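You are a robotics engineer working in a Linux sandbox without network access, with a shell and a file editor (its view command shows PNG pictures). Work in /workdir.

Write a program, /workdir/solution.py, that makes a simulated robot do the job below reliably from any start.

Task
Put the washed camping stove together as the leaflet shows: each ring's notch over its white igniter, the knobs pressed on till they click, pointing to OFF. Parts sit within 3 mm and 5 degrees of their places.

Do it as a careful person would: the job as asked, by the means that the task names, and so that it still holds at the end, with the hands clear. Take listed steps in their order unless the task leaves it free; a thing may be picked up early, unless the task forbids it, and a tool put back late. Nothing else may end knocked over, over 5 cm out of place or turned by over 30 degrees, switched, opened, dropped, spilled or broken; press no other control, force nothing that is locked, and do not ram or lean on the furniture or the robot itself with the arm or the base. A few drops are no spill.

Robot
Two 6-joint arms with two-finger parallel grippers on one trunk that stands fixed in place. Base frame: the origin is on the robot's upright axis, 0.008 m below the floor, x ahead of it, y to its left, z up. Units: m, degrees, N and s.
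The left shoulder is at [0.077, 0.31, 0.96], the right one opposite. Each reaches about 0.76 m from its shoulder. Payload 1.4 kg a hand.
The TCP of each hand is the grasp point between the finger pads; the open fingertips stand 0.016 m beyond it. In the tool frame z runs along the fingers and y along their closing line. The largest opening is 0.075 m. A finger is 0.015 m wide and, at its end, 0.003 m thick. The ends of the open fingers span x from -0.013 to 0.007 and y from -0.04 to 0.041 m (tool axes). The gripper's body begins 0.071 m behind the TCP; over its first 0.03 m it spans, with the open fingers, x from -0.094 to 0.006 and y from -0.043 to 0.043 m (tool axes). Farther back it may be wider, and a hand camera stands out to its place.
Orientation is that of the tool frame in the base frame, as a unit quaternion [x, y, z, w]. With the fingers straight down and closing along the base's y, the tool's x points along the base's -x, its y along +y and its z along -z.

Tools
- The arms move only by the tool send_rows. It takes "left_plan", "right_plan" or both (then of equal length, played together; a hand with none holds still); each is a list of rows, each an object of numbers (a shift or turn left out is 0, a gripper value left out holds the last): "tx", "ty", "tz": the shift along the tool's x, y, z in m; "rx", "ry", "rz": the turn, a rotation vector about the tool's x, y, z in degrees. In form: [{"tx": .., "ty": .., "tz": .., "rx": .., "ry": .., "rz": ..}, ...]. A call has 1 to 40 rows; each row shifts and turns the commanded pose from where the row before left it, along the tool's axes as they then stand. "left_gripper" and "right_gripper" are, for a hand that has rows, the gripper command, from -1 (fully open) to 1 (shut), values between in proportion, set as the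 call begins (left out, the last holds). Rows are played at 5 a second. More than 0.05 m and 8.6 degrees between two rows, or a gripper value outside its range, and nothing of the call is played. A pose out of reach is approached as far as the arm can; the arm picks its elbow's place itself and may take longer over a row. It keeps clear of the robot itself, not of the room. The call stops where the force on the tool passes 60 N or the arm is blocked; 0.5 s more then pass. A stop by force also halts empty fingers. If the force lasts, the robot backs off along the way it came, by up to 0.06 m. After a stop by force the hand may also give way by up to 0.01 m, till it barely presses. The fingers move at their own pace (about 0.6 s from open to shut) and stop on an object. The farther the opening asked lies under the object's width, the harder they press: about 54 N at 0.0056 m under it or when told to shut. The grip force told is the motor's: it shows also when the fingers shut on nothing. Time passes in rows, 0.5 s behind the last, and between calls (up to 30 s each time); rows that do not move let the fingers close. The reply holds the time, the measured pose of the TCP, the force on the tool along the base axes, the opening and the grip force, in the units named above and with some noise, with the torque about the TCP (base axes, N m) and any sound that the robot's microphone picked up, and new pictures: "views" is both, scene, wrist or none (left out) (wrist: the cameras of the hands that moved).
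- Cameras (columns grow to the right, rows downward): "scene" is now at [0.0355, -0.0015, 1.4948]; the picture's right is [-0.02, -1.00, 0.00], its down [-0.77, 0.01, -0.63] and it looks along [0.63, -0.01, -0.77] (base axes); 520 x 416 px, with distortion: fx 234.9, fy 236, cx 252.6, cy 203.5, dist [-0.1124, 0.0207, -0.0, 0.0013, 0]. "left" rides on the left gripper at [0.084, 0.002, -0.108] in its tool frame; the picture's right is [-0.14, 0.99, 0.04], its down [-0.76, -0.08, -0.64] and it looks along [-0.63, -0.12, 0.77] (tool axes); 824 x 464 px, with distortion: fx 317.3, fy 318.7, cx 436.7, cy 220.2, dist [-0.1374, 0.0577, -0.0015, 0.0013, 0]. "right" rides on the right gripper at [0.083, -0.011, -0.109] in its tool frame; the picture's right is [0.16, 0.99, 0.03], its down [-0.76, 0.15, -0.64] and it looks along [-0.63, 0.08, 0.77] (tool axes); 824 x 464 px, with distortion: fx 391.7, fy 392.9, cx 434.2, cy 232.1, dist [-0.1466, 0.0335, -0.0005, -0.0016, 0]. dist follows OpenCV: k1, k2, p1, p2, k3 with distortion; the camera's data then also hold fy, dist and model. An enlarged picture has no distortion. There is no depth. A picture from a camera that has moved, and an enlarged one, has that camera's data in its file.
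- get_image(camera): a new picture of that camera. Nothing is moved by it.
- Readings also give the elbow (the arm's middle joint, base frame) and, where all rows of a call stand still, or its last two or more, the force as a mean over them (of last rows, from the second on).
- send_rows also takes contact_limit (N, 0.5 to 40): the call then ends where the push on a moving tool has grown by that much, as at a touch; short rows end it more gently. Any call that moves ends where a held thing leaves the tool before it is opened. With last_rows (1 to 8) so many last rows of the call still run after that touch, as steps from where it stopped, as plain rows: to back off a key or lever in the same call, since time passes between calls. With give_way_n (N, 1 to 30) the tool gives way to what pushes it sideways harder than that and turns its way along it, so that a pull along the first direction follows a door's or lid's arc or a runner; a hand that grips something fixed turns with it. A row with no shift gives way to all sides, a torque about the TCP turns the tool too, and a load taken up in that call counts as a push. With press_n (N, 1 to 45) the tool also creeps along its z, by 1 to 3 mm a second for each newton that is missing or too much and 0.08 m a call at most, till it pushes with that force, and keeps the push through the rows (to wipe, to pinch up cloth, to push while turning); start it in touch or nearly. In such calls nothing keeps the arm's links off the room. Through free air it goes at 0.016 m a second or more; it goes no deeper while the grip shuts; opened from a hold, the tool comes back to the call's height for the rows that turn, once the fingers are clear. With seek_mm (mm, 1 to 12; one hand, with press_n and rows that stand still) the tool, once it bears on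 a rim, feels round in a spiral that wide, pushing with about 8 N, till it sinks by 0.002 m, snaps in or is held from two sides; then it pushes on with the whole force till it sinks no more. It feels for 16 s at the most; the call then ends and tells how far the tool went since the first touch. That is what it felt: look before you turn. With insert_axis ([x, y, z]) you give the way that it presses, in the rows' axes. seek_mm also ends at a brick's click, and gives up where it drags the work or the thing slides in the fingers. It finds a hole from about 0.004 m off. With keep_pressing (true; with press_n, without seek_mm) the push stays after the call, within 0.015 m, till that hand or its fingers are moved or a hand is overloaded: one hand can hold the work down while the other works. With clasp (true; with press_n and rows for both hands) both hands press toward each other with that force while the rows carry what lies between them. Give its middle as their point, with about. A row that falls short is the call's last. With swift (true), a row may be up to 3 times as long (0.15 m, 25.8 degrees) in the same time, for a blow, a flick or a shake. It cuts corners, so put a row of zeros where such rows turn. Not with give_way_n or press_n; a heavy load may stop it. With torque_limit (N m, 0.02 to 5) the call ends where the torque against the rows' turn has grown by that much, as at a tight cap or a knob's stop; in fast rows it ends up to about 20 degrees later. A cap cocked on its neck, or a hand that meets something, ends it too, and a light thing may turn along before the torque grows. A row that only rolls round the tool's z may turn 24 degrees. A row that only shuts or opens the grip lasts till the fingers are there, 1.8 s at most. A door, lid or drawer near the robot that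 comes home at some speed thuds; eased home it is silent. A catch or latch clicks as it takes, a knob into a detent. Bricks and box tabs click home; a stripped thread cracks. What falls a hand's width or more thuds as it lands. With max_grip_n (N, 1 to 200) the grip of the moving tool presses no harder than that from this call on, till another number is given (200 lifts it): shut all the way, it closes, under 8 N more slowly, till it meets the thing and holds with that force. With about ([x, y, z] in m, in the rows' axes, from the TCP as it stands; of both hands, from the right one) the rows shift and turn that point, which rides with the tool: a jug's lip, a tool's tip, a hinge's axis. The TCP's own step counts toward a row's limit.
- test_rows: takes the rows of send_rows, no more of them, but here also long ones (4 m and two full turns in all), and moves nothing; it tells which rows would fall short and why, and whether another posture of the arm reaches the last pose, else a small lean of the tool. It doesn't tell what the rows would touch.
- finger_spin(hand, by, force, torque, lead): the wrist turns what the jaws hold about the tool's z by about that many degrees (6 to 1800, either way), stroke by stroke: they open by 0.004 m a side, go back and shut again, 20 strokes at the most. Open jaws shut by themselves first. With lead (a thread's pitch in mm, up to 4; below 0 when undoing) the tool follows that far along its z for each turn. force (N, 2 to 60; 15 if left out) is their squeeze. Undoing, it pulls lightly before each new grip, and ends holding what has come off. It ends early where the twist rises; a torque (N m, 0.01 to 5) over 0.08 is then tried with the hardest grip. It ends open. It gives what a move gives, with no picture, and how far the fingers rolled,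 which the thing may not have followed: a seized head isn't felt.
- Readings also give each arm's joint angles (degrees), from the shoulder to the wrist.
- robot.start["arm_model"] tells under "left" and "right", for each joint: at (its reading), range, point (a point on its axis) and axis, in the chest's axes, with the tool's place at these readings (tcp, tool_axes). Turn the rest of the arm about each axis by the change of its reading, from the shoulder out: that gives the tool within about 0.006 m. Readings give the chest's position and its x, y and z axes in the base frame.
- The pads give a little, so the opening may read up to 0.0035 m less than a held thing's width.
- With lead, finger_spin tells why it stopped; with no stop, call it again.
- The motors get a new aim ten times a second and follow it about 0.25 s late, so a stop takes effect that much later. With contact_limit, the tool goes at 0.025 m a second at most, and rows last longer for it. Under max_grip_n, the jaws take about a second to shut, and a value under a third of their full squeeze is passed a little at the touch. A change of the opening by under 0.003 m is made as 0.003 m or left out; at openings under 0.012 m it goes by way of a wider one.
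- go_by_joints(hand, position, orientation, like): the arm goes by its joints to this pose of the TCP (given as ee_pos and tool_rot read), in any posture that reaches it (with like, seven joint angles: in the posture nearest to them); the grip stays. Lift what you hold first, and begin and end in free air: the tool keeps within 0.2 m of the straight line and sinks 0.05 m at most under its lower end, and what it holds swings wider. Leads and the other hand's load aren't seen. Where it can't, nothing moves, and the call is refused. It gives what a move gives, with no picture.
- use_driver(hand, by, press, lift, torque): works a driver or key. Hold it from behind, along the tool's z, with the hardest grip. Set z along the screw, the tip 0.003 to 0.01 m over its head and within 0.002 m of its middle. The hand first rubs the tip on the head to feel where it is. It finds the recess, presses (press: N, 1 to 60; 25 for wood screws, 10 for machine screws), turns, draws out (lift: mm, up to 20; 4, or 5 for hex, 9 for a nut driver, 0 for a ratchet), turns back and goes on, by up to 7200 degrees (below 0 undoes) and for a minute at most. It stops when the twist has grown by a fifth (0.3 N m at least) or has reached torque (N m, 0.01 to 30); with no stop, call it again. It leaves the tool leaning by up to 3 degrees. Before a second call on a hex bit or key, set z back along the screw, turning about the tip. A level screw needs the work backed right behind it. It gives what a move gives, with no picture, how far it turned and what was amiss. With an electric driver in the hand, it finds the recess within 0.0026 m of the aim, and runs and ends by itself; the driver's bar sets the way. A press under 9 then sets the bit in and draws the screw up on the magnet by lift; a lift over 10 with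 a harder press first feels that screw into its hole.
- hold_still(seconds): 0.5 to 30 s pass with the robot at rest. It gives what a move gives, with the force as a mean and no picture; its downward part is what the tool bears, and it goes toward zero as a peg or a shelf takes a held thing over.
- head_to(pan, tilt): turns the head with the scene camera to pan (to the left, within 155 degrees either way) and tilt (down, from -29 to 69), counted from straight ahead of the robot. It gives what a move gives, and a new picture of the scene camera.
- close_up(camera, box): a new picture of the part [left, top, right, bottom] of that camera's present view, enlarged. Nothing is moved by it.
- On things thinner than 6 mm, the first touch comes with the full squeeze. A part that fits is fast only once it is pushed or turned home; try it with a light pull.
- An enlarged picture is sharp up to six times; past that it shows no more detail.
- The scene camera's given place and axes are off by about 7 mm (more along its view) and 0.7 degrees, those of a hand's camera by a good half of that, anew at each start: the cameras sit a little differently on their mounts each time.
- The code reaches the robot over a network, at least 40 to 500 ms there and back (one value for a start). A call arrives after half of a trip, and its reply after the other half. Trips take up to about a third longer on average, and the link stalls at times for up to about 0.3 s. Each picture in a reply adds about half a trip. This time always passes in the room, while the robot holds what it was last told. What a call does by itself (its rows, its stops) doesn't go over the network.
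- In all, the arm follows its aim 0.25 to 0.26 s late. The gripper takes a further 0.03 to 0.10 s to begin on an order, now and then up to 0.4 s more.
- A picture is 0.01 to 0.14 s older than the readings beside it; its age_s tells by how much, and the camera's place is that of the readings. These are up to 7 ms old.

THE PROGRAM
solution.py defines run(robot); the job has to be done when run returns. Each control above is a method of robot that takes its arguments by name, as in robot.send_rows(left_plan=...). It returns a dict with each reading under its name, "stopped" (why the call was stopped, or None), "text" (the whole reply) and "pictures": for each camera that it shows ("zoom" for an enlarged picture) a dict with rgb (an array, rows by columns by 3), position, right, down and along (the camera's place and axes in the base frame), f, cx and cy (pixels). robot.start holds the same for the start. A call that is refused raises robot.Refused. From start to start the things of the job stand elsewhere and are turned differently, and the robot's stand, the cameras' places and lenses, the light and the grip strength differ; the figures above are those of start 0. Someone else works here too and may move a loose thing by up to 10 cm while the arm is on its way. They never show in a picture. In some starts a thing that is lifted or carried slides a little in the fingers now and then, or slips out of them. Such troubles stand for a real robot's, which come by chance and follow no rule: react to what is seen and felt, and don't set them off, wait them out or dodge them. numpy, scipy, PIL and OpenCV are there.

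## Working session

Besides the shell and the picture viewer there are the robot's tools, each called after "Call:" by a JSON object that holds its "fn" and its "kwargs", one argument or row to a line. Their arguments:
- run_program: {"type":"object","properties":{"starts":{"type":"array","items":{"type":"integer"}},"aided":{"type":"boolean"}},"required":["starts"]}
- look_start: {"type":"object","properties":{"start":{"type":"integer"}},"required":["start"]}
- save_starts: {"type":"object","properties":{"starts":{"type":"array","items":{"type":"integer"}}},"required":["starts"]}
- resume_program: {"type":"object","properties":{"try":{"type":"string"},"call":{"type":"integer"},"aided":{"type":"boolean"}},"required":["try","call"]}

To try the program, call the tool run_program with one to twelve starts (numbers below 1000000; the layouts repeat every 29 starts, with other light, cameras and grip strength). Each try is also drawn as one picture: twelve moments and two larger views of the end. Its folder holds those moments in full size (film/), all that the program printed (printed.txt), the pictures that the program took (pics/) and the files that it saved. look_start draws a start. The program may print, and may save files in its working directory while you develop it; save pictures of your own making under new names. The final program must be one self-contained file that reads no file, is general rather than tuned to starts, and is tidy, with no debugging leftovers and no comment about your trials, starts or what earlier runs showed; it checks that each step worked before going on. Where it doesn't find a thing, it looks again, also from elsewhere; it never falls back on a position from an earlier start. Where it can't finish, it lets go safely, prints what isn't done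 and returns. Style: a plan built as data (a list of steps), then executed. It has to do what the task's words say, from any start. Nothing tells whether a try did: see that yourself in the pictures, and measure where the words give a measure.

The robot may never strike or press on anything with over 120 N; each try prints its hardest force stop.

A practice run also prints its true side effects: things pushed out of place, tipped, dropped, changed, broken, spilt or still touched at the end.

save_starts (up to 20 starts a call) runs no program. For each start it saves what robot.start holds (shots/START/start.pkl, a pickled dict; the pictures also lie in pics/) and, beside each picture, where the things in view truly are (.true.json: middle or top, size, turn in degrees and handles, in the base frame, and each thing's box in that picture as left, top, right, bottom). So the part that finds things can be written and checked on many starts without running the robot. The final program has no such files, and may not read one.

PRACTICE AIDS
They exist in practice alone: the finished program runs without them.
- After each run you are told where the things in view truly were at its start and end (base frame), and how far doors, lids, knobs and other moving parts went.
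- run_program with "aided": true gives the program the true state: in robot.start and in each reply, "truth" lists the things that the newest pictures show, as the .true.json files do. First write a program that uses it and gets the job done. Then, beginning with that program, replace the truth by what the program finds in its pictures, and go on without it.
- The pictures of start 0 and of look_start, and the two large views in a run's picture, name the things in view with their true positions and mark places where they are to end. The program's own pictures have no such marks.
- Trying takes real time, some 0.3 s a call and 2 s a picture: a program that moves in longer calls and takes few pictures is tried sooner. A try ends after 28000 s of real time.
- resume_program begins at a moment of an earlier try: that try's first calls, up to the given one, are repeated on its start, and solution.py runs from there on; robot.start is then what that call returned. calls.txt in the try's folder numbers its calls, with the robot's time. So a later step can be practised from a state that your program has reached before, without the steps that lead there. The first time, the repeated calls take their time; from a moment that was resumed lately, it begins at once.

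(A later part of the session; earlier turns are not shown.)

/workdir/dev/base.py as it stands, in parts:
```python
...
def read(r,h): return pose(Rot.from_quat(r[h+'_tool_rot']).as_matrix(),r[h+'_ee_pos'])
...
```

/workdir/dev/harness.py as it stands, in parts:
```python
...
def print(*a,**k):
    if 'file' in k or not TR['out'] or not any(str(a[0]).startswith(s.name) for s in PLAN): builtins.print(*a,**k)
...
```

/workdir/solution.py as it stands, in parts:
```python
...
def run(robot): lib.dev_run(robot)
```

```bash
cd /workdir && cat src/j_job.py
```

```text
# ---------------------------------------------------------------- the job

HEAD_AIMS = ((5, 56), (25, 52), (-20, 52), (0, 42), (0, 66))
USUAL_HEIGHT = 0.795     # of a stove's top on a table; only the first guess at its distance
ENTRY = {"ring": RING_SPIGOT, "cap": CAP_SPIGOT, "support": WELL_DEPTH, "knob": SPINDLE_TOP - COLLAR_TOP}
EASY_REACH = 0.675       # from a shoulder's axis to a burner
MOST_DRAWN = 0.040       # the stove stays this near to where it stood
KNOB_FORCES = (8, 14, 20, 25, 30, 34, 38, 42, 46)


class Job:
    def __init__(self, robot):
        self.head = Head(robot)
        self.arms = [Arm(robot, name) for name in SIDES]
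        self.aims = list(HEAD_AIMS)
        self.world = self.stove_home = self.taken_at = None
        self.calibrated = self.surveyed = False
        self.missing = [Part(kind, size) for kind in ("ring", "cap") for size in RING_RADIUS]
        self.missing += [Part(kind) for kind in ("support", "knob") for _ in BAYS]

    # ---- moving about

    def park(self, busy=None):
        for arm in self.arms:
            if arm is not busy and distance(arm.reading, arm.rest) > 0.05:
                goal = arm.calibration.true_pose(arm.rest)
                if self.world:
                    self.travel(arm, goal)
                else:
                    arm.follow(sweep(arm.side, arm.pose, goal))

    def travel(self, arm, goal, opening=None):
        self.surveyed = False
        arm.follow(clear_path(self.world, arm, goal, opening or arm.width), opening)

    # ---- getting to know the place

    def find_stove(self):
        self.park()
        for aim in HEAD_AIMS:
            look = self.head.look(aim, USUAL_HEIGHT - STOVE_HEIGHT * MM)
            self.world = find_stove(look, USUAL_HEIGHT)
            if self.world:
                camera = look.whole.pose
                levelled = nudged(camera, np.r_[0, 0, 0, np.cross(self.world.stove[:3, 2], UP)])
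                self.head.tilt_error, self.head.eye = inv(look.whole.told) @ levelled, look.whole.eye
                self.world.stove = levelled @ inv(camera) @ self.world.stove
                self.aims.sort(key=lambda other: other != aim)
                return
        raise Setback("the stove is not in sight")

    def sight_stove(self, arm, view):
        """Where the stove shows in a hand camera's picture, searched as widely as the arm may be off."""
        world, centre = self.world, arm.pose[:3, 3]
        screens = [arm.fingers(), *world.screens()]

        def fit_from(start, reaches):
            return fit([view], world.shape(), world.stove, [0.02] * 3 + [0.1] * 3, np.array(reaches) * MM,
                       screens, frame(origin=centre), start)

        if view.eye[2] < world.stove[2, 3] + 35 * MM:
            return None
        best = fit_from(None, [4, 2, 1, 1])
        for turn, step in ((2, 2),) if self.calibrated else ((2, 2), (7.5, 2.5)):
            if best.share < 0.75:
                poses = turns(turn * DEG, step * DEG, centre) @ world.stove
                matches = match(view, world.shape(), poses, shifts(18 * MM, 3 * MM), 2 * MM, screens)
                fits = [fit_from(pose, [8, 6, 4, 4, 2, 2, 1, 1]) for _, pose in matches[:8]]
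                best = max([result for result in fits if result.count > 70] + [best], key=lambda result: result.share)
        trace("stove", arm, best, offset(arm.pose, world.stove @ inv(best.pose) @ arm.pose), [view], screens)  #DEV
        return best if best.share > 0.7 and best.count > 40 else None

    def calibrate(self):
        """Look at the stove with each hand from several sides, to learn the arms' errors and the stove's size."""
        world, sightings = self.world, []
        for arm in self.arms:
            mounted, count = False, 0
            self.park(arm)
            for pose in viewpoints(world, arm):
                self.travel(arm, pose, WIDEST)
                mounted = mounted or arm.find_fingers()
                result = mounted and self.sight_stove(arm, arm.picture())
                if result:
                    tool, noise = inv(result.pose) @ arm.pose, 2 * result.doubt
                    sightings.append((arm, arm.reading, arm.play, tool @ arm.mount, noise))
                    arm.calibration.learn(arm.reading, arm.play, world.stove @ tool, noise)
                    count += 1
            if count < 3:
                raise Setback(f"the {arm.name} hand's camera does not make out the stove")
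        stove, scale, eye = world.stove, world.scale, self.head.eye

        def misfit(factor):
            world.stove, world.scale = frame(stove[:3, :3], eye + (stove[:3, 3] - eye) * factor), scale * factor
            total = 0
            for arm in self.arms:
                arm.calibration = Calibration(arm.side)
            for arm, reading, play, camera, noise in sightings:
                arm.calibration.fade(0.3)
                seen = world.stove @ frame(camera[:3, :3], camera[:3, 3] * factor) @ inv(arm.mount)
                total += np.log(20 + arm.calibration.learn(reading, play, seen, noise))
            return total

        misfit(min(np.arange(0.93, 1.07, 0.001), key=misfit))
        self.calibrated, self.stove_home = True, world.stove
        trace("scale", self)  #DEV

    def is_there(self, look, part):
        """Whether the head sees a part where it was last known; if so, its pose is brought up to date."""
        world, point = self.world, part.pose[:3, 3]
        result = examine(world, look.best_view(point), part, part.pose, 3 * MM)
        if result.quality < 0.6 or part.kind == "ring":
            result = examine(world, look.detail(point, 1.7 * part.radius * world.mm), part, part.pose, 4 * MM)
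        trace("still", str(part), result, offset(part.pose, result.pose))  #DEV
        if result.quality > 0.6 and (part.bay is None or norm(offset(part.pose, result.pose)[:3]) > 2.5 * MM):
            part.pose = result.pose
            return part.bay is None or world.is_seated(part, part.bay)
        return result.quality > 0.6

    def survey(self):
        """Look over the table with the hands out of the way, and find anew whatever is not where it was."""
        world = self.world
        self.park()
        look = self.head.look(self.aims[0], world.table)
        if not follow_stove(look, world):
            raise Setback("the stove is not in sight")
        for part in sorted(world.parts, key=lambda part: -KINDS.index(part.kind)):
            if not world.is_covered(part) and not self.is_there(look, part):
                world.parts.remove(part)
                self.missing.append(part)
                part.bay = None
        if self.missing:
            find_parts(look, world, self.missing)
        if world.extent is None:
            corners = apply(world.stove, level(rectangle(-240, 240, -120, 120), 0) * world.mm)
            world.extent = np.vstack([corners] + [apply(part.pose, level(part.outline, 0) * world.mm)
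                                                  for part in world.parts])
        self.surveyed = True
        trace("survey", self)  #DEV

    def search(self, kind):
        """Look for missing parts from elsewhere: with the head turned, then with each hand."""
        def looks():
            for aim in self.aims[1:]:
                yield self.head.look(aim, self.world.table), ()
            for arm in self.arms:
                self.park(arm)
                for pose in lookouts(self.world, arm):
                    self.travel(arm, pose, WIDEST)
                    yield self.look(arm), [arm.fingers()]

        for look, screens in looks():
            find_parts(look, self.world, self.missing, screens)
            if not any(part.kind == kind for part in self.missing):
                return
        raise Setback("not in sight: " + ", ".join(map(str, self.missing)))

    # ---- looking with a hand

    def look(self, arm):
        """A look from the hand; where it shows the stove, it also tells where the hand is."""
        look = Look(arm)
        result = self.sight_stove(arm, look.whole)
        if result:
            seen = self.world.stove @ inv(result.pose) @ arm.pose
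            trace("surprise",  #DEV
            arm.calibration.learn(arm.reading, arm.play, seen, 2 * result.doubt)
            )  #DEV
            look.whole.pose = arm.pose @ arm.mount
        return look

    def spot(self, arm, part, reach, tilt=0.0):
        """Measure where a standing part is, with the hand's camera."""
        view = self.look(arm).whole
        result = examine(self.world, view, part, part.pose, reach, rise=4 * MM, tilt=tilt + DEG / 2, screens=[arm.fingers()])
        trace("spot", self, arm, part, result, [view])  #DEV
        if result.quality < 0.55:
            raise Setback(f"the {part} is not where it was")
        part.pose = result.pose

    def check_hold(self, arm):
        """Measure how the part lies in the fingers, between which it may have slid or swivelled."""
        world, part = self.world, arm.load
        part.pose = arm.pose @ arm.hold
        middle = apply(part.pose, (0, 0, HEIGHT[part.kind] / 2 * world.mm))
        view = self.look(arm).detail(middle, 1.5 * part.radius * world.mm)
        shape, screens = world.shape(part), [arm.fingers(), *world.screens(part)]
        pads, guess = arm.pose @ frame(origin=(0, 0, 0.01)), arm.pose @ arm.hold

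        def fit_from(pose):
            return fit([view], shape, pose, [1 * MM, 0.5 * MM, 1 * MM, 1 * DEG, 3 * DEG, 1 * DEG], FINE, screens, pads)

        result = fit_from(guess)
        if result.share < 0.8:
            swivels = pads @ frame(rotation(grid(40 * DEG, 2 * DEG, np.eye(3)[1:2]))) @ inv(pads) @ guess
            matches = match(view, shape, swivels, shifts(12 * MM, 1.5 * MM, pads[:3, [0, 2]].T), 0.6 * MM, screens)
            result = best_of([result, *(fit_from(pose) for _, pose in matches[:6])])
        trace("hold", self, arm, part, result, [view])  #DEV
        if result.quality < 0.45:
            raise Setback(f"the {part} is not seen in the fingers")
        part.pose, arm.hold = result.pose, inv(arm.pose) @ result.pose

    # ---- carrying

    def close_on(self, arm, width, thing):
        arm.set_fingers(0)
        trace("width", arm.width, width)  #DEV
        if not -4 * MM < arm.width - width < 1.5 * MM:
            raise Setback(f"the fingers have not closed squarely on the {thing}")

    def take(self, part, leg):
        arm, grip = leg.arm, leg.grip
        reach = inv(part.pose) @ leg.source @ grip.pose
        self.park(arm)
        self.travel(arm, raised(part.pose @ reach, HOVER), grip.opening)
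        self.spot(arm, part, 10 * MM)
        arm.settle(raised(part.pose @ reach, 18 * MM), 1.5 * MM)
        if arm.lower(part.pose @ reach, 10 * MM) > 3 * MM:
            raise Setback(f"the fingers don't get down to the {part}")
        self.spot(arm, part, 4 * MM)
        arm.settle(part.pose @ reach, 1.5 * MM)
        self.close_on(arm, grip.width, part)
        hold = inv(arm.pose) @ part.pose @ reach @ inv(grip.pose)
        hold[1, 3] = 0
        arm.load, arm.hold, arm.weight, arm.sounds = part, hold, WEIGHT[part.kind], []
        self.taken_at = arm.pose, arm.pose @ hold
        arm.rise(HOVER)
        arm.weigh(1)
        arm.settle(raised(self.taken_at[0], HOVER), 5 * MM, tries=2)
        self.check_hold(arm)

    def can_stand(self, arm, goal):
        """Whether the hand can bring its load to a pose, the way that it now lies in the fingers."""
        tool = goal @ inv(arm.hold)
        return arm.leeway(tool) > -2 * DEG and hand_gaps(self.world, tool, arm.width, arm.load) > -3 * MM

    def insert(self, arm, part, seat):
        entry = ENTRY[part.kind] * self.world.mm
        above = raised(seat, entry + 5 * MM)
        for _ in range(4):
            for _ in range(3):
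                if not self.can_stand(arm, seat):
                    raise Setback(f"the {part} has slid too far in the fingers")
                arm.settle(above @ inv(arm.hold), 1 * MM)
                before = arm.pose @ arm.hold
                self.check_hold(arm)
                if distance(before, part.pose) < 2 * MM:
                    break
            arm.settle(above @ inv(arm.hold), 0.8 * MM)
            if arm.lower(seat @ inv(arm.hold), 3 * MM) > entry / 3:
                arm.rub(seat @ inv(arm.hold))
                trace("seek", offset(seat, arm.pose @ arm.hold))  #DEV
                arm.lower(seat @ inv(arm.hold), 3 * MM)
            self.check_hold(arm)
            foot = apply(inv(seat) @ part.pose, level(part.outline, 0) * self.world.mm)
            trace("foot", foot[:, 2].max(), offset(seat, part.pose))  #DEV
            if foot[:, 2].max() < 0.7 * entry:
                return
            arm.follow([arm.pose, raised(above, 3 * MM) @ inv(arm.hold)], pace=0.01)
        raise Setback(f"the {part} does not go into its place")

    def click(self, arm):
        """Press the knob in the fingers down, harder and harder till it is heard to snap on."""
        for force in KNOB_FORCES:
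            arm.press(force)
            trace("press", force, arm.force, arm.sounds)  #DEV
            if {"snap", "click"} & set(arm.sounds):
                arm.press(force / 3)
                return True
        return False

    def release(self, arm, opening):
        arm.press(0)
        arm.set_fingers(opening)
        arm.load = None
        arm.rise(HOVER)

    def stand(self, part, leg):
        """Carry the part to the end of a leg and leave it there; a knob must have clicked on its spindle."""
        arm, goal = leg.arm, leg.goal
        if not self.can_stand(arm, goal):
            raise Setback(f"the {part} has slid too far in the fingers")
        self.travel(arm, raised(goal, HOVER) @ inv(arm.hold))
        self.check_hold(arm)
        if leg.last:
            self.insert(arm, part, goal)
            if part.kind == "knob" and not self.click(arm):
                raise Setback("the knob does not click")
        elif arm.lower(raised(goal, -1 * MM) @ inv(arm.hold), 10 * MM) > 6 * MM:
            raise Setback(f"something is in the way of the {part}")
        self.release(arm, leg.grip.opening)
        part.pose = goal
        self.spot(arm, part, 5 * MM, tilt=3 * DEG)

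    def fit_part(self, part, bay):
        world = self.world
        for _ in range(4):
            leg = next_leg(world, self.arms, part, world.seat(part.kind, bay))
            if leg is None:
                break
            trace("leg", str(part), bay, leg)  #DEV
            part.tries += 1
            self.take(part, leg)
            self.stand(part, leg)
            if leg.last:  #DEV
                trace("seated", str(part), offset(leg.goal, part.pose), world.is_seated(part, bay))  #DEV
            if world.is_seated(part, bay):
                part.bay = bay
                return
            part.tries -= not leg.last
        part.tries += 1
        raise Setback(f"the {part} can't be brought to its place")

    def fit_all(self, kind):
        world = self.world
        loose = [part for part in world.parts if part.kind == kind and part.bay is None]
        if not loose:
            return self.search(kind)
        loose.sort(key=lambda part: -part.pose[1, 3])
        bays = [world.sizes.index(part.size) if part.size else bay for part, bay in zip(loose, world.empty_bays(kind))]
        for part, bay in sorted(zip(loose, bays), key=lambda pair: (pair[0].tries, pair[0].pose[0, 3])):
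            self.fit_part(part, bay)

    def let_go(self):
        """Put whatever is still in a hand back where it was taken, and lift the hands clear."""
        for arm in self.arms:
            if arm.load:
                arm.rise(HOVER)
            if arm.load and arm.width > 3 * MM:
                tool, place = self.taken_at
                tool = place @ inv(arm.hold) if self.can_stand(arm, place) else tool
                self.travel(arm, raised(tool, HOVER))
                arm.lower(raised(tool, -2 * MM), 6 * MM)
            if distance(arm.reading, arm.rest) > 0.05:
                self.release(arm, min(arm.width + 8 * MM, WIDEST))

    # ---- bringing the burners within reach

    def overreach(self):
        """The bay whose burner is farthest from its nearer arm, that arm, and the way to draw the stove."""
        ways = np.array([[(SHOULDER * [1, arm.side, 0] - self.world.seat("ring", bay)[:3, 3]) * [1, 1, 0]
                          for arm in self.arms] for bay in range(len(BAYS))])
        bay = norm(ways, axis=2).min(1).argmax()
        nearer = norm(ways[bay], axis=1).argmin()
        allowed = MOST_DRAWN - norm(offset(self.stove_home, self.world.stove)[:3])
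        length = min(norm(ways[bay, nearer]) - EASY_REACH, allowed)
        return bay, self.arms[nearer], unit(ways[bay, nearer]) * max(length, 0)

    def is_in_reach(self):
        return norm(self.overreach()[2]) < 8 * MM

    def draw_stove(self):
        """Slide the stove a little nearer by one of its bare spindles."""
        bay, arm, way = self.overreach()
        spindle = self.world.on_stove(BAYS[bay], SPINDLE_Y, COLLAR_TOP + 1.5)[:3, 3]
        tools = np.array([pinch(spindle, np.arctan2(-way[1], -way[0]), lean) for lean in LEANS])
        tool = tools[np.argmax(arm.leeway(raised(tools, HOVER)) > 3 * DEG)]
        self.park(arm)
        self.travel(arm, raised(tool, HOVER), 22 * MM)
        self.look(arm)
        arm.settle(raised(tool, 16 * MM), 1.5 * MM)
        arm.lower(tool, 8 * MM)
        self.close_on(arm, SPINDLE_WIDTH * self.world.mm, "spindle")
        arm.drag(way)
        self.release(arm, 22 * MM)


# ---------------------------------------------------------------- the plan

@dataclass(frozen=True)
class Step:
    name: str
    act: object
    is_done: object
    tries: int


def fitting(name, kind):
    return Step(name, lambda job: job.fit_all(kind), lambda job: not job.world.empty_bays(kind), 14)


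PREPARATION = [
    Step("find the stove", Job.find_stove, lambda job: job.world is not None, 3),
    Step("learn the arms' errors", Job.calibrate, lambda job: job.calibrated, 3),
    Step("look over the table with the hands clear", Job.survey, lambda job: job.surveyed, 70),
    Step("bring the burners within reach", Job.draw_stove, Job.is_in_reach, 5),
]
ASSEMBLY = [
    fitting("seat the rings with their notches over the igniters", "ring"),
    fitting("put the caps on the rings", "cap"),
    fitting("set the pan supports into the wells", "support"),
    fitting("press the knobs on, pointing to OFF", "knob"),
]
PLAN = PREPARATION + ASSEMBLY


def run(robot):
    """Always take the first step of the plan that is not done; after any move, that is a new look."""
    job, taken, upset = Job(robot), [], False
    while step := next((step for step in PLAN if not step.is_done(job)), None):
        if taken.count(step) >= step.tries:
            print("Not done:", "; ".join(step.name for step in ASSEMBLY if not (job.world and step.is_done(job))))
            return
        taken.append(step)
        try:
            step.act(job)
        except (Setback, robot.Refused) as setback:
            trace("SETBACK", setback)  #DEV
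            print(f"{step.name}: {setback}")
            for _ in range(3):
                try:
                    job.let_go()
                    break
                except Setback as setback:
                    trace("SETBACK", setback)  #DEV
            job.surveyed = False
    print("The stove is put together.")
```

```bash
cd /workdir && cat dev/lib.py dev/harness.py dev/stub.py dev/p1.py dev/why.py dev/lk.py dev/rp.py dev/tr.sh dev/sg.sh dev/b1.py; ls; ls runs 2>/dev/null | tail
```

```text
import os;os.environ.setdefault("OPENBLAS_NUM_THREADS","1")
import glob,pickle,time,sys,os
sys.path.insert(0,'/workdir/dev')
for _f in sorted(glob.glob('/workdir/src/[a-z]_*.py')): exec(compile(open(_f).read(),_f,'exec'))
from mont import mont
np.set_printoptions(precision=2,suppress=True,linewidth=170)
def show(d): return np.r_[d[:3]*1000,d[3:]/DEG].round(2)
def overlay(view,items,k=1,screens=(),im=None):
    if im is None: im=cv2.resize(view.rgb,None,fx=k,fy=k,interpolation=cv2.INTER_CUBIC).copy()
    for shape,pose,*col in items:
        p,r=visible_edges(shape,pose,view.eye,[s for s in screens if s[0] is not shape])
        a=view.project(apply(pose,p-r*.3));b=view.project(apply(pose,p+r*.3))
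        for u,v in zip(a,b):
            if abs(np.r_[u,v]).max()<3000: cv2.line(im,tuple(((u+.5)*k*16-8).astype(int)),tuple(((v+.5)*k*16-8).astype(int)),col[0] if col else (0,255,0),1,cv2.LINE_AA,4)
    return im
def true_stove(things):
    t=[t for t in things if 'stove'==t['name'].split()[-1]]
    if not t: return None,None
    t=t[0];s=max(t['size'][:2])/.48;z=t['centre'][2]-t['size'][2]/2
    return upright([*t['centre'][:2],z],t['yaw']*DEG)@frame(origin=np.array([0,-.011,.0582])*s),s
import json,PIL.Image
def load_pic(f):
    p=json.load(open(f[:-4]+'.json'));p={k:(np.array(v) if isinstance(v,list) else v) for k,v in p.items()};p['rgb']=np.array(PIL.Image.open(f).convert('RGB'));return p
def true_parts(things):
    return [Part(t['name'].split()[-1],t['name'].split()[0] if 'burner' in t['name'] else '',upright([*t['centre'][:2],t['foot_top_z'][0]],t['yaw']*DEG)) for t in things if t['name'].split()[-1] in KINDS]
exec(compile(open('/workdir/dev/harness.py').read(),'/workdir/dev/harness.py','exec'))
# exec'd after the sources: tracing, recording, replay
import traceback
TR=dict(out=None,truth={},n=0,job=None,moves=[],states={},looks=[],dir='.',pics=True,W=None)
def fmt(v):
    if isinstance(v,Fit): return f'[sh {v.share:.2f} q {v.quality:.2f} n {v.count}]'
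    if isinstance(v,np.ndarray) and v.shape==(6,): return '('+' '.join(f'{x:.1f}' for x in show(v))+')'
    if isinstance(v,(float,np.floating)): return f'{v:.4g}'
    if isinstance(v,Arm): return v.name[0].upper()
    if isinstance(v,Leg): return f'{v.arm.name} lean {np.arccos(-v.grip.pose[2,2])/DEG:.0f} w {v.grip.width*1e3:.1f} open {v.grip.opening*1e3:.0f} head {np.arctan2(-v.grip.pose[0,1],v.grip.pose[1,1])/DEG:.0f} from {v.source[:2,3]} to {v.goal[:2,3]} last {v.last}'
    return str(v)
def say(*a): print(TR['n'],*map(fmt,a),file=TR['out'],flush=True)
def vs_truth(w,part,pose):
    if TR['W'] is None: return ''
    P=TR['W']@inv(w.stove)@pose;c=apply(P,[0,0,HEIGHT[part.kind]/2*w.mm])
    T=[t for t in TR['truth'] if t['name'].split()[-1]==part.kind]
    if not T: return ''
    t=min(T,key=lambda t:norm(t['centre']-c))
    return f"truth-est {((t['centre']-c)*1e3).round(1)} yaw {wrapped(t['yaw']-yaw_of(P)/DEG,360/SYMMETRY[part.kind]) if part.kind!='cap' else 0:.1f} tilt {t['tilt']}/{tilt_of(P)/DEG:.1f}"
def snap(tag,view,items,screens):
    if TR['pics']: cv2.imwrite(f"{TR['dir']}/o{TR['n']:03d}_{tag}.jpg",overlay(view,items,screens=screens)[...,::-1])
def keep_state():
    j=TR['job'];strip=lambda o:{k:v for k,v in o.__dict__.items() if k not in('robot','views','details','arms','head')}
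    TR['states'][TR['n']]=pickle.dumps((strip(j),strip(j.head),[strip(a) for a in j.arms],TR['W'],TR.get('s')))
def resumed_job(robot):
    d,n=open('/workdir/dev/resume.txt').read().split();S=pickle.load(open(glob.glob(f'/workdir/runs/{d}')[0]+'/states.pkl','rb'))
    a,b,c,TR['W'],TR['s']=pickle.loads(S[int(n)])
    def mk(C,d,**k): o=C.__new__(C);o.__dict__.update(d,**k);return o
    TR['job']=mk(Job,a,head=mk(Head,b,robot=robot,views=[],details=[]),arms=[mk(Arm,x,robot=robot) for x in c]);return TR['job']
def trace(tag,*a):
    if tag in('leg','survey','SETBACK','scale'): keep_state()
    if tag=='send':
        arm,n,opt,r=a;TR['moves'].append((TR['n'],arm.name,arm.command,arm.reading,str(arm.load),arm.force,list(opt)))
        snd=[l for l in r['text'].splitlines() if 'sound' in l.lower() or 'hear' in l.lower()]
        say('  .',arm,n,'lag',offset(arm.reading,arm.command),'F',arm.force.round(0),'w',arm.width,opt or '',r['stopped'] or '',snd or '')
    elif tag=='stove':
        say(tag,*a[:3])
        if a[1].share<.8 or TR.get('all'): snap(tag,a[3][0],[(TR['job'].world.shape(),a[1].pose)],a[4])
    elif tag=='scale':
        say(tag,a[0].world.scale,TR.get('s'))
    elif tag=='survey':
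        w=a[0].world
        for p in w.parts: say('  :',str(p),p.pose[:3,3],p.bay,vs_truth(w,p,p.pose))
        say('missing',[str(p) for p in a[0].missing])
    elif tag in('spot','hold'):
        job,arm,part,r,views=a;w=job.world
        say(tag,str(part),r,'moved',offset(part.pose if tag=='spot' else arm.pose@arm.hold,r.pose),vs_truth(w,part,r.pose))
        snap(tag,views[-1],[(w.shape(part),r.pose)],[arm.fingers()])
        TR['looks'].append(dict(n=TR['n'],tag=tag,kind=part.kind,size=part.size,view={k:v for k,v in views[-1].__dict__.items() if k not in('rgb','cache')},pose=r.pose,guess=part.pose,truth=TR['truth'],W=TR['W'],stove=w.stove,scale=w.scale,sizes=w.sizes,tool=arm.pose,width=arm.width,parts=[(p.kind,p.size,p.pose,p.bay) for p in w.parts if p is not part]))
    else: say(tag,*a)
def heed(o):
    if o.get('truth'):
        TR['truth']=o['truth'];W,s=true_stove(o['truth'])
        if W is not None and TR['W'] is None: TR['W'],TR['s']=W,s
class Rec:
    def __init__(s,r): s.r=r;s.start=r.start;s.Refused=r.Refused;s.log=[('start',{},r.start)];heed(r.start)
    def __getattr__(s,n):
        def g(**k):
            TR['n']+=1;o=getattr(s.r,n)(**k);heed(o)
            s.log.append((n,k,{**o,'pictures':{c:{a:b for a,b in p.items() if a!='rgb'} for c,p in o.get('pictures',{}).items()}}));return o
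        return g
def pic_files(d,log):
    fs=sorted(glob.glob(d+'/pics/*.png'),key=lambda f:int(os.path.basename(f).split('_')[0]));fs=[f for f in fs if not os.path.basename(f).startswith('000_')]
    idx=[i for i,l in enumerate(log) if i and l[2].get('pictures')]
    fs=fs[-len(idx):]
    return dict(zip(idx,fs))
class Replay:
    class Refused(Exception): pass
    def __init__(s,d,stop=10**9):
        s.d=d;s.log=pickle.load(open(d+'/log.pkl','rb'));s.start=s.log[0][2];s.stop=stop;heed(s.start)
        s.files=pic_files(d,s.log)
    def __getattr__(s,n):
        def g(**k):
            i=TR['n']+1;L=s.log
            if i>=min(len(L),s.stop): raise KeyboardInterrupt(f'replay ends at {i} {n}')
            sc=lambda j:0<j<len(L) and L[j][0]=='close_up' and L[j][1]['camera']=='scene'
            if n=='close_up' and k['camera']=='scene':
                lo=hi=i if sc(i) else i-1
                while sc(lo-1): lo-=1
                while sc(hi+1): hi+=1
                i=min(range(lo,hi+1),key=lambda j:norm(np.subtract(L[j][1]['box'],k['box'])));TR['n']=max(TR['n'],i)
            else:
                while sc(i): i+=1
                if n=='send_rows' and L[i][0]!=n: i-=1
                while n!='send_rows' and L[i][0]=='send_rows': i+=1
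                if L[i][0]!=n: raise KeyboardInterrupt(f'replay ends at {i} {n}')
                TR['n']=i
            o=s.log[i][2];heed(o)
            return {**o,'pictures':{c:{**p,'rgb':np.array(PIL.Image.open(s.files[i]).convert('RGB'))} for c,p in o['pictures'].items()}}
        return g
_init=Job.__init__
def _keep(s,r):
    if r.start['time_s']>0: s.__dict__=resumed_job(r).__dict__
    else: _init(s,r)
    TR['job']=s
Job.__init__=_keep
def dev_run(robot,main=None):
    r=Rec(robot);TR['out']=open('trace.txt','w');t=time.process_time()
    try: (main or run)(r)
    except Exception: e=traceback.format_exc();say(e);print(e[-300:])
    pickle.dump(r.log,open('log.pkl','wb'));pickle.dump(TR['moves'],open('moves.pkl','wb'));pickle.dump(TR['looks'],open('looks.pkl','wb'));pickle.dump(TR['states'],open('states.pkl','wb'));print('cpu',round(time.process_time()-t))

def looks(pattern,want=lambda l:True):
    for d in sorted(glob.glob(f'/workdir/runs/{pattern}*')):
        if not os.path.exists(d+'/looks.pkl'): continue
        F=pic_files(d,pickle.load(open(d+'/log.pkl','rb')))
        for l in pickle.load(open(d+'/looks.pkl','rb')):
            if want(l):
                v=View.__new__(View);v.__dict__=dict(l['view'],rgb=np.array(PIL.Image.open(F[l['n']]).convert('RGB')),cache={});l['view']=v;l['run']=os.path.basename(d)
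                l['world']=World(l['stove'],l['scale'],l['sizes'],[Part(*p) for p in l['parts']]);l['part']=Part(l['kind'],l['size'],l['guess']);l['fingers']=(finger_shape(round(l['width'],3)),l['tool'])
                yield l

def state(run,n=None):
    S=pickle.load(open(glob.glob(f'/workdir/runs/{run}')[0]+'/states.pkl','rb'));n=sorted(S)[1] if n is None else n
    open('/workdir/dev/resume.txt','w').write(f'{run} {n}');return resumed_job(None)
import builtins
def print(*a,**k):
    if 'file' in k or not TR['out'] or not any(str(a[0]).startswith(s.name) for s in PLAN): builtins.print(*a,**k)
def crop_look(l,pose=None,w=170,h=110):
    v=l['view'];pose=l['pose'] if pose is None else pose
    im=overlay(v,[(l['world'].shape(l['part']),pose)],screens=[l['fingers']]);c=np.clip(v.project(l['guess'][:3,3]).astype(int),[w,h],v.size-[w,h])
    im=cv2.resize(im,(2*w,2*h),interpolation=cv2.INTER_AREA) if v.focal[0]>500 or l['kind']=='support' else im[c[1]-h:c[1]+h,c[0]-w:c[0]+w].copy()
    cv2.putText(im,f"{l['run'][9:]}/{l['n']}",(2,14),0,.5,(0,0,255));return im
def head_look(run,n,job):
    """the head look that ended at or before call n"""
    d=glob.glob(f'/workdir/runs/{run}')[0];L=pickle.load(open(d+'/log.pkl','rb'));F=pic_files(d,L)
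    i=max(k for k in range(n+1) if L[k][0]=='get_image' and L[k][1]['camera']=='scene');V=[]
    while i<len(L) and (not V or L[i][0]=='close_up'):
        p=list(L[i][2]['pictures'].values())[0];v=View({**p,'rgb':np.array(PIL.Image.open(F[i]).convert('RGB'))});v.pose=v.told@job.head.tilt_error;V.append(v);i+=1
    k=Look.__new__(Look);k.whole,k.tiles,k.details=V[0],V[1:4],V[4:];k.truth=L[i-len(V)][2].get('truth')
    k.enlarged=lambda px,z:k.tiles[int(np.clip(px[0]//174,0,2))];return k
import sys; sys.path.insert(0,'/workdir/dev')
import lib
def run(robot): lib.dev_run(robot)
from lib import *
import lay
class A:
    def __init__(s,n): s.name=n;s.side=SIDES[n]
    def leeway(s,P): return Posture(s.side,P).leeway
def true_parts(things):
    return [Part(t['name'].split()[-1],t['name'].split()[0] if 'burner' in t['name'] else '',upright([*t['centre'][:2],t['foot_top_z'][0]],t['yaw']*DEG)) for t in things if t['name'].split()[-1] in KINDS]
def world_of(st):
    for k in range(6):
        if os.path.exists(f'/workdir/shots/{st+29*k}'):
            T=lay.things(st+29*k);W,s=true_stove(T)
            if W is not None: break
    else: return
    w=World(W,s,('medium','small','large'),true_parts(T))
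    w.extent=np.vstack([apply(W,level(rectangle(-240,240,-120,120)*w.mm,0))]+[apply(p.pose,level(p.outline*w.mm,0)) for p in w.parts]);return w
if __name__=='__main__':
  arms=[A('left'),A('right')]
  for st in map(int,sys.argv[1:]):
    w=world_of(st);t=time.time();o=[]
    if w is None: print(st,'no stove');continue
    for kind in KINDS:
        free=[0,1,2]
        for p in sorted([p for p in w.parts if p.kind==kind],key=lambda p:p.pose[0,3]):
            bay=w.sizes.index(p.size) if p.size else min(free,key=lambda b:norm(w.seat(kind,b)[:3,3]-p.pose[:3,3]));free.remove(bay);r=kind[0]+str(bay)+':'
            for i in range(4):
                g=next_leg(w,arms,p,w.seat(kind,bay))
                if g is None:
                    G=grips_for(p,w.mm);r+='FAIL'+''.join(n for n,P in(('src',p.pose),('dst',w.seat(kind,bay))) if not any(np.isfinite(grip_costs(w,a,p,G,P[None])).any() for a in arms));break
                r+=g.arm.name[0].upper()+str(round(np.arccos(-g.grip.pose[2,2])/DEG))+('b' if kind=='knob' and g.grip.width<.02 else '')+('t' if g.grip.opening-g.grip.width<.008 else '')+('~%d'%round(wrapped(yaw_of(g.source)-yaw_of(p.pose),np.pi/2)/DEG) if norm(g.source[:3,3]-p.pose[:3,3])>.001 else '');p.pose=g.goal
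                if g.last:break
            p.pose=w.seat(kind,bay);o.append(r)
    print(st,' '.join(o),round(time.time()-t))
from lib import *
def why(j,part,bay):
    w=j.world;G=grips_for(part,w.mm);n=SYMMETRY[part.kind];alike=upright((0,0,0),np.arange(n)*2*np.pi/n)
    print(part,part.pose[:3,3],'in stove',(inv(w.stove)@part.pose)[:2,3]/w.mm,'rest',len(resting_places(w,part)))
    for arm in j.arms:
        for nm,P in (('src',part.pose),('seat',w.seat(part.kind,bay))):
            T=((P@alike)[:,None]@np.array([g.pose for g in G])).reshape(-1,4,4);GG=G*n;ok=np.flatnonzero(Posture(arm.side,T).leeway>0)
            if not len(ok): continue
            lw=np.minimum(arm.leeway(T[ok]),arm.leeway(raised(T[ok],HOVER)));gap=np.array([hand_gaps(w,T[i],GG[i].opening,part) for i in ok]);k=np.minimum(lw/DEG,gap/MM).argmax();i=ok[k]
            m,r=hand_balls(round(GG[i].opening,3));b=(w.gaps(apply(T[i],m),part)-r).argmin()
            print(' ',arm.name,nm,'r %.3f'%norm((P[:3,3]-SHOULDER*[1,arm.side,1])[:2]),'n',((lw>0)&(gap>0)).sum(),'best lean',round(GG[i].lean/DEG),'lw %.1f gap %.1f'%(lw[k]/DEG,gap[k]/MM),'ball',(m[b]/MM).round(),(Posture(arm.side,T[i]).angles/DEG).round(),(Posture(arm.side,arm.calibration.reading_for(T[i])).angles/DEG).round())
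if __name__=='__main__':
    for a in sys.argv[1:]:
        run,n,kind=a.split(':');j=state(run,int(n))
        for p in j.world.parts:
            if p.kind==kind and p.bay is None: why(j,p,j.world.sizes.index(p.size) if p.size else j.world.empty_bays(kind)[0])
# lk.py run start:n,n start:n  -> v/a.png crops of looks
from lib import *
ims=[]
for a in sys.argv[2:]:
    st,ns=a.split(':');ns=list(map(int,ns.split(',')))
    ims+=[crop_look(l) for l in looks(f'{sys.argv[1]}_start{st}',lambda l:l['n'] in ns) if l['run'].endswith('start'+st)]
mont(ims,'/workdir/v/a.png',3)
from lib import *
import lib
d=glob.glob(f'/workdir/runs/{sys.argv[1]}')[0];TR['out']=open('/workdir/v/trace.txt','w');os.system('rm -rf /workdir/v/o;mkdir -p /workdir/v/o');TR['dir']='/workdir/v/o';TR['all']=True
try: run(Replay(d,int(sys.argv[2]) if len(sys.argv)>2 else 10**9))
except BaseException as e: print(traceback.format_exc()[-500:] if isinstance(e,Exception) else e)
if not os.path.exists(d+'/looks.pkl'): pickle.dump(TR['looks'],open(d+'/looks.pkl','wb'))
if not os.path.exists(d+'/states.pkl'): pickle.dump(TR['states'],open(d+'/states.pkl','wb'))
#!/bin/bash
# usage: tr.sh runglob pattern
for d in /workdir/runs/$1*; do echo "== $(basename $d)"; grep -E "${2:-^[0-9]+ (leg|seated|SETBACK|seek|press|notch|scale|Trace)}" $d/trace.txt | cut -c1-${3:-170}; done
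#!/bin/bash
# sg.sh run from to [exclude regex] [width]
awk -v a=$2 -v b=$3 '$1>=a && $1<=b' /workdir/runs/$1/trace.txt | grep -vE "${4:-  [.:] |still|surprise|down|follow|missing \[\]}" | cut -c1-${5:-140}
from lib import *
import lib
def ex(l,g): return examine(l['world'],l['view'],l['part'],g,10*MM,rise=4*MM,tilt=DEG/2,screens=[l['fingers']])
def pert(rng,P,k=1): return upright(P[:3,3]+np.r_[rng.uniform(-7,7,2)*MM*k,rng.uniform(-3,3)*MM],yaw_of(P)+rng.uniform(-2,2)*DEG)
def build(pat):
    rng=np.random.default_rng(0);L=[]
    for l in looks(pat,lambda l:l['tag']=='spot'):
        r=best_of([ex(l,pert(rng,l['guess'],.5)) for _ in range(4)]+[examine(l['world'],l['view'],l['part'],l['pose'],1*MM,rise=2*MM,tilt=DEG,screens=[l['fingers']])])
        l['view'].cache={}
        if r.share>.8: l['best']=r.pose;L.append(l)
    pickle.dump(L,open('/tmp/b1.pkl','wb'));print(len(L))
def bench(name):
    L=pickle.load(open('/tmp/b1.pkl','rb'));rng=np.random.default_rng(1);bad={k:[] for k in KINDS};Q={k:[] for k in KINDS};t=time.time()
    for l in L:
        for _ in range(3):
            r=ex(l,pert(rng,l['best']));ok=norm(offset(r.pose,l['best'])[:3])<1.5*MM;bad[l['kind']].append(not ok)
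            if ok:Q[l['kind']].append(r.quality)
        l['view'].cache={}
    print(name,{k:f'{sum(v)}/{len(v)} q{np.percentile(Q[k],[2,50]).round(2)}' for k,v in bad.items()},round(time.time()-t))
if __name__=='__main__':
    build('01[47]_start*');bench('base')
    for a,b,c in ((0,0.12,20),(0.8,0.05,20),(0.8,.1,20)):
        def slopes(self,tint,blur):
            if ("slopes", tint, blur) not in self.cache:
                g=self.grey(tint, blur);s = np.dstack(np.gradient(g-a*self.grey(tint,3*blur))[::-1])
                self.cache["slopes", tint, blur] = s / np.hypot(norm(s, axis=2), b*(g+c) / blur)[..., None]
            return self.cache["slopes", tint, blur]
        View.slopes=slopes;bench((a,b,c))
dev
pics
runs
shots
solution.py
src
start0
v
017_start3
018_start6
019_start21
019_start3
020_start0
020_start10
020_start21
020_start24
020_start27
020_start3
```

```bash
cd /workdir && ls runs | tr '\n' ' '; du -sh runs shots; df -h /workdir | tail -1; cat dev/s1.py dev/s2.py dev/lay.py; ls shots | wc -l
```

```text
002_start1 004_start3 006_start3 007_start25 008_start25 009_start25 010_start25 011_start0 011_start11 011_start6 011_start9 012_start0 012_start1 012_start10 012_start17 012_start2 012_start21 012_start24 012_start3 012_start4 012_start5 012_start7 012_start8 013_start25 014_start25 015_start25 016_start25 017_start0 017_start21 017_start24 017_start3 018_start6 019_start21 019_start3 020_start0 020_start10 020_start21 020_start24 020_start27 020_start3 2.2G	runs
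179M	shots
/dev/vda        252G  3.9G   78G   5% /
from lib import *
ims=[]
for st in (0,6,9,11):
  L=pickle.load(open(f'/workdir/runs/011_start{st}/log.pkl','rb'))
  for p in L:
    W,s=true_stove(p['truth'])
    if W is not None: break
  V=[View(p) for p in L[:6]]
  S=stove_shape(['medium','small','large']).scaled(s)
  f=fit(V[1:4],S,L[0]['W'],[.03]*3+[.02]*3,[.006,.004,.002,.002])
  f=fit(V[4:6],S,f.pose,[.03]*3+[.02]*3,[.004,.002,.002,.001])
  print(f.share,show(offset(W,f.pose)),show(np.diag(f.doubt)**.5))
  for v in V: v.pose=W@inv(f.pose)@v.told
  print(show(offset(v.told,v.pose)))
  P=Plan(V[:4],W[2,3]-.0565*s+.01)
  ims.append(P.rgb[::-1,::-1].astype(np.uint8))
mont(ims,'/workdir/v/a.png',2,.8)
from lib import *
import lay
class Fake:
    def __init__(s,d): s.f=sorted(glob.glob(d+'/pics/*.png'))[4:]
    def head_to(s,**k): pass
    def get_image(s,**k): p=load_pic(s.f.pop(0));return dict(pictures=dict(scene=p,zoom=p))
    close_up=get_image
def all_parts(): return [Part(k,z) for k in('ring','cap') for z in RING_RADIUS]+[Part(k) for k in('support','knob') for _ in range(3)]
if __name__=='__main__':
 for st in sys.argv[1:]:
    h=Head(Fake(f'/workdir/runs/012_start{st}'));h.look((5,56),.75);t=time.time();w=find_stove(h,.795);t1=time.time()-t
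    T=true_parts(lay.things(st))
    eye=h.views[0].eye;C=frame(rotation(np.cross(w.stove[:3,2],UP)),eye)@frame(origin=-eye)
    w.stove=C@w.stove
    for v in h.views: v.pose=C@v.pose
    h.detail=lambda p,r:h.best_view(p);want=all_parts();t=time.time();o=[];bad=[]
    for F in find_parts(h,w,want):
        for r,p,sc in F:
            q=min(T,key=lambda q:norm(q.pose[:2,3]-r.pose[:2,3]));ok=str(q)==str(p) and norm(q.pose[:2,3]-r.pose[:2,3])<.03
            (o if ok else bad).append(f'{p.size[:1]}{p.kind[0]}{sc*100:.0f}/{r.share*100:.0f}')
    print(st,''.join(z[0] for z in w.sizes),round(t1),round(time.time()-t),'missing',[str(p) for p in want],' '.join(o),'| BAD',' '.join(bad))
import pickle,json,numpy as np,os
def things(s):
    T={}
    for c in ['scene','left','right']:
        for t in json.load(open(f'/workdir/shots/{s}/pics/000_{c}.true.json'))['things']:
            T[(t['name'],tuple(t['centre']))]=t
    return [T[k] for k in sorted(T)]
if __name__=='__main__':
  for s in [0,29,58,87,116,145,3,32,61,4,33,62,19,48,77,21,50,79]:
    print(s,' '.join(f"{''.join(w[0] for w in t['name'].split())}({t['centre'][0]:.2f},{t['centre'][1]:.2f},{t['yaw']:.0f})"+(str(t['size'][0]) if 'camp' in t['name'] else '') for t in things(s)))
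  import cv2
  im=np.full((700,1500,3),255,np.uint8)
  px=lambda x,y:(int(750-y*1000),int(950-x*1000))
  col={'ring':(0,160,255),'cap':(0,0,0),'knob':(255,0,0),'support':(0,160,0),'stove':(0,0,255)}
  for s in map(int,os.listdir('shots')):
    for t in things(s):
        cv2.circle(im,px(*t['centre'][:2]),4,col[t['name'].split()[-1]],-1)
  for y in(.3,-.3):
    for r in(.3,.4,.5,.6,.7): cv2.circle(im,px(.06,y),int(r*1000),(150,150,150),1)
  cv2.imwrite('v/a.png',im)
43
```

```bash
cd /workdir && cat > dev/build.py <<'E'
import glob,re,sys
parts=[open('/workdir/src/_doc.txt').read().strip()]
for f in sorted(glob.glob('/workdir/src/[a-z]_*.py')):
    parts.append(''.join(l for l in open(f) if not l.rstrip().endswith('#DEV')).strip())
src=parts[0]+'\n\n'+'\n\n\n'.join(parts[1:])+'\n'
assert 'trace' not in src
compile(src,'s','exec')
open(sys.argv[1] if len(sys.argv)>1 else '/workdir/solution.py','w').write(src);print(len(src.splitlines()),'lines, longest',max(map(len,src.splitlines())))
E
cat > src/_doc.txt <<'E'
"""Puts a camping stove together: burner rings, caps, pan supports and knobs, in the leaflet's order.

Things are found by laying edge models of them on the cameras' pictures. The stove doubles as the
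landmark against which each arm's errors are learnt. PLAN, at the end, lists the steps; run()
keeps taking the first one that the latest look at the table shows as not done.
"""
E
python dev/build.py /tmp/sol.py; grep -h -A1 -E "^[0-9]+ spot" runs/020*/trace.txt | grep spot | awk '{print}' | sed -E 's/truth-est.*//' | head -40 | cut -c1-110
```

```text
52 spot large ring [sh 0.97 q 0.88 n 148] moved (-0.6 -0.5 0.6 -0.1 -0.2 0.1) 
57 spot large ring [sh 0.97 q 0.89 n 148] moved (-0.3 -0.1 0.0 -0.0 0.0 -0.0) 
75 spot large ring [sh 0.98 q 0.87 n 149] moved (-0.2 0.5 1.4 -0.2 -0.1 -0.0) 
77 spot large ring [sh 0.99 q 0.86 n 135] moved (-0.5 0.2 -0.3 0.2 0.3 -0.1) 
81 spot large ring [sh 0.91 q 0.76 n 112] moved (-0.3 0.3 0.0 0.1 -0.2 0.1) 
104 spot large ring [sh 0.98 q 0.83 n 129] moved (0.1 0.1 0.1 -0.0 0.1 -0.2) 
108 spot medium ring [sh 0.85 q 0.68 n 94] moved (0.6 0.1 0.5 -0.0 0.2 -0.0) 
112 spot medium ring [sh 0.80 q 0.65 n 77] moved (0.3 -0.0 0.2 -0.1 -0.5 -0.7) 
144 spot medium ring [sh 0.84 q 0.66 n 91] moved (0.2 -0.4 -0.1 0.1 0.4 0.2) 
147 spot small ring [sh 0.97 q 0.88 n 123] moved (-0.8 -0.6 0.6 -0.1 -0.1 -0.0) 
151 spot small ring [sh 0.97 q 0.89 n 119] moved (-0.1 -0.0 -0.3 -0.1 0.0 0.1) 
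169 spot small ring [sh 0.97 q 0.89 n 123] moved (-0.2 0.8 0.3 -0.2 -0.1 -0.2) 
173 spot small ring [sh 0.82 q 0.64 n 68] moved (-0.4 -1.9 -0.0 0.3 0.5 -0.6) 
178 spot small ring [sh 0.67 q 0.57 n 54] moved (-0.1 -0.4 0.2 -0.3 -0.4 -0.6) 
203 spot small ring [sh 0.83 q 0.62 n 69] moved (0.5 -0.6 0.0 0.4 -0.0 0.4) 
214 spot small cap [sh 0.99 q 0.90 n 66] moved (-2.3 -1.0 0.2 -0.3 -0.2 0.0) 
222 spot small cap [sh 0.93 q 0.78 n 63] moved (-0.1 0.1 0.8 -0.0 -0.1 0.0) 
239 spot small cap [sh 0.94 q 0.81 n 64] moved (0.8 0.6 0.4 0.1 0.4 0.0) 
244 spot small cap [sh 0.53 q 0.34 n 32] moved (1.2 5.3 2.1 -0.4 -0.7 0.0) 
258 spot medium cap [sh 0.64 q 0.51 n 42] moved (-6.7 3.3 3.0 -1.2 -0.6 0.0) 
272 spot large cap [sh 0.84 q 0.72 n 58] moved (-0.7 0.6 0.6 -0.0 -0.3 0.0) 
276 spot large cap [sh 0.70 q 0.58 n 47] moved (-0.7 -0.1 0.4 -0.1 0.1 -0.0) 
315 spot small cap [sh 0.63 q 0.41 n 38] moved (-0.4 4.3 1.7 -0.8 -0.5 0.0) 
329 spot medium cap [sh 0.64 q 0.49 n 42] moved (-8.5 3.3 4.0 -0.1 -0.8 0.0) 
343 spot large cap [sh 0.87 q 0.74 n 60] moved (-0.7 0.7 0.7 -0.0 -0.3 0.0) 
347 spot large cap [sh 0.60 q 0.51 n 40] moved (-0.4 -0.0 0.3 -0.2 0.3 -0.0) 
362 spot small cap [sh 0.54 q 0.29 n 33] moved (1.4 8.1 2.7 -0.4 -0.4 0.0) 
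377 spot medium cap [sh 0.63 q 0.50 n 41] moved (-10.5 5.9 4.2 -0.8 -0.8 0.0) 
391 spot large cap [sh 0.84 q 0.72 n 58] moved (-0.3 0.8 -0.2 -0.0 -0.1 0.0) 
395 spot large cap [sh 0.58 q 0.44 n 39] moved (-0.9 -0.4 -0.3 -0.7 -1.3 0.0) 
410 spot small cap [sh 0.87 q 0.70 n 52] moved (-0.8 -3.6 0.4 0.3 -0.4 -0.0) 
416 spot small cap [sh 0.50 q 0.44 n 22] moved (2.0 -3.3 0.7 -0.1 0.1 0.0) 
430 spot medium cap [sh 0.84 q 0.69 n 54] moved (-0.2 -1.6 0.7 0.2 -0.1 -0.0) 
434 spot medium cap [sh 0.82 q 0.60 n 52] moved (-0.8 0.4 0.7 0.2 0.1 -0.0) 
463 spot large cap [sh 0.80 q 0.70 n 55] moved (-1.2 1.3 0.2 -0.0 -0.1 0.0) 
467 spot large cap [sh 0.57 q 0.46 n 38] moved (-0.3 -0.7 -0.0 -0.2 -0.0 0.0) 
482 spot small cap [sh 0.49 q 0.28 n 29] moved (0.0 6.1 1.9 -0.6 -0.5 -0.0) 
496 spot medium cap [sh 0.67 q 0.54 n 42] moved (-1.6 -3.0 0.7 0.5 -0.4 -0.0) 
51 spot large ring [sh 0.97 q 0.89 n 139] moved (-1.0 1.1 0.3 0.2 -0.2 -0.2) 
58 spot large ring [sh 0.96 q 0.86 n 130] moved (-0.3 0.5 0.2 -0.1 -0.0 0.1) Traceback (most recent call last):
  File "/workdir/dev/build.py", line 7, in <module>
    compile(src,'s','exec')
    ~~~~~~~^^^^^^^^^^^^^^^^
  File "s", line 1736
    job.surveyed = False
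IndentationError: expected an indented block after 'except' statement on line 1735
```

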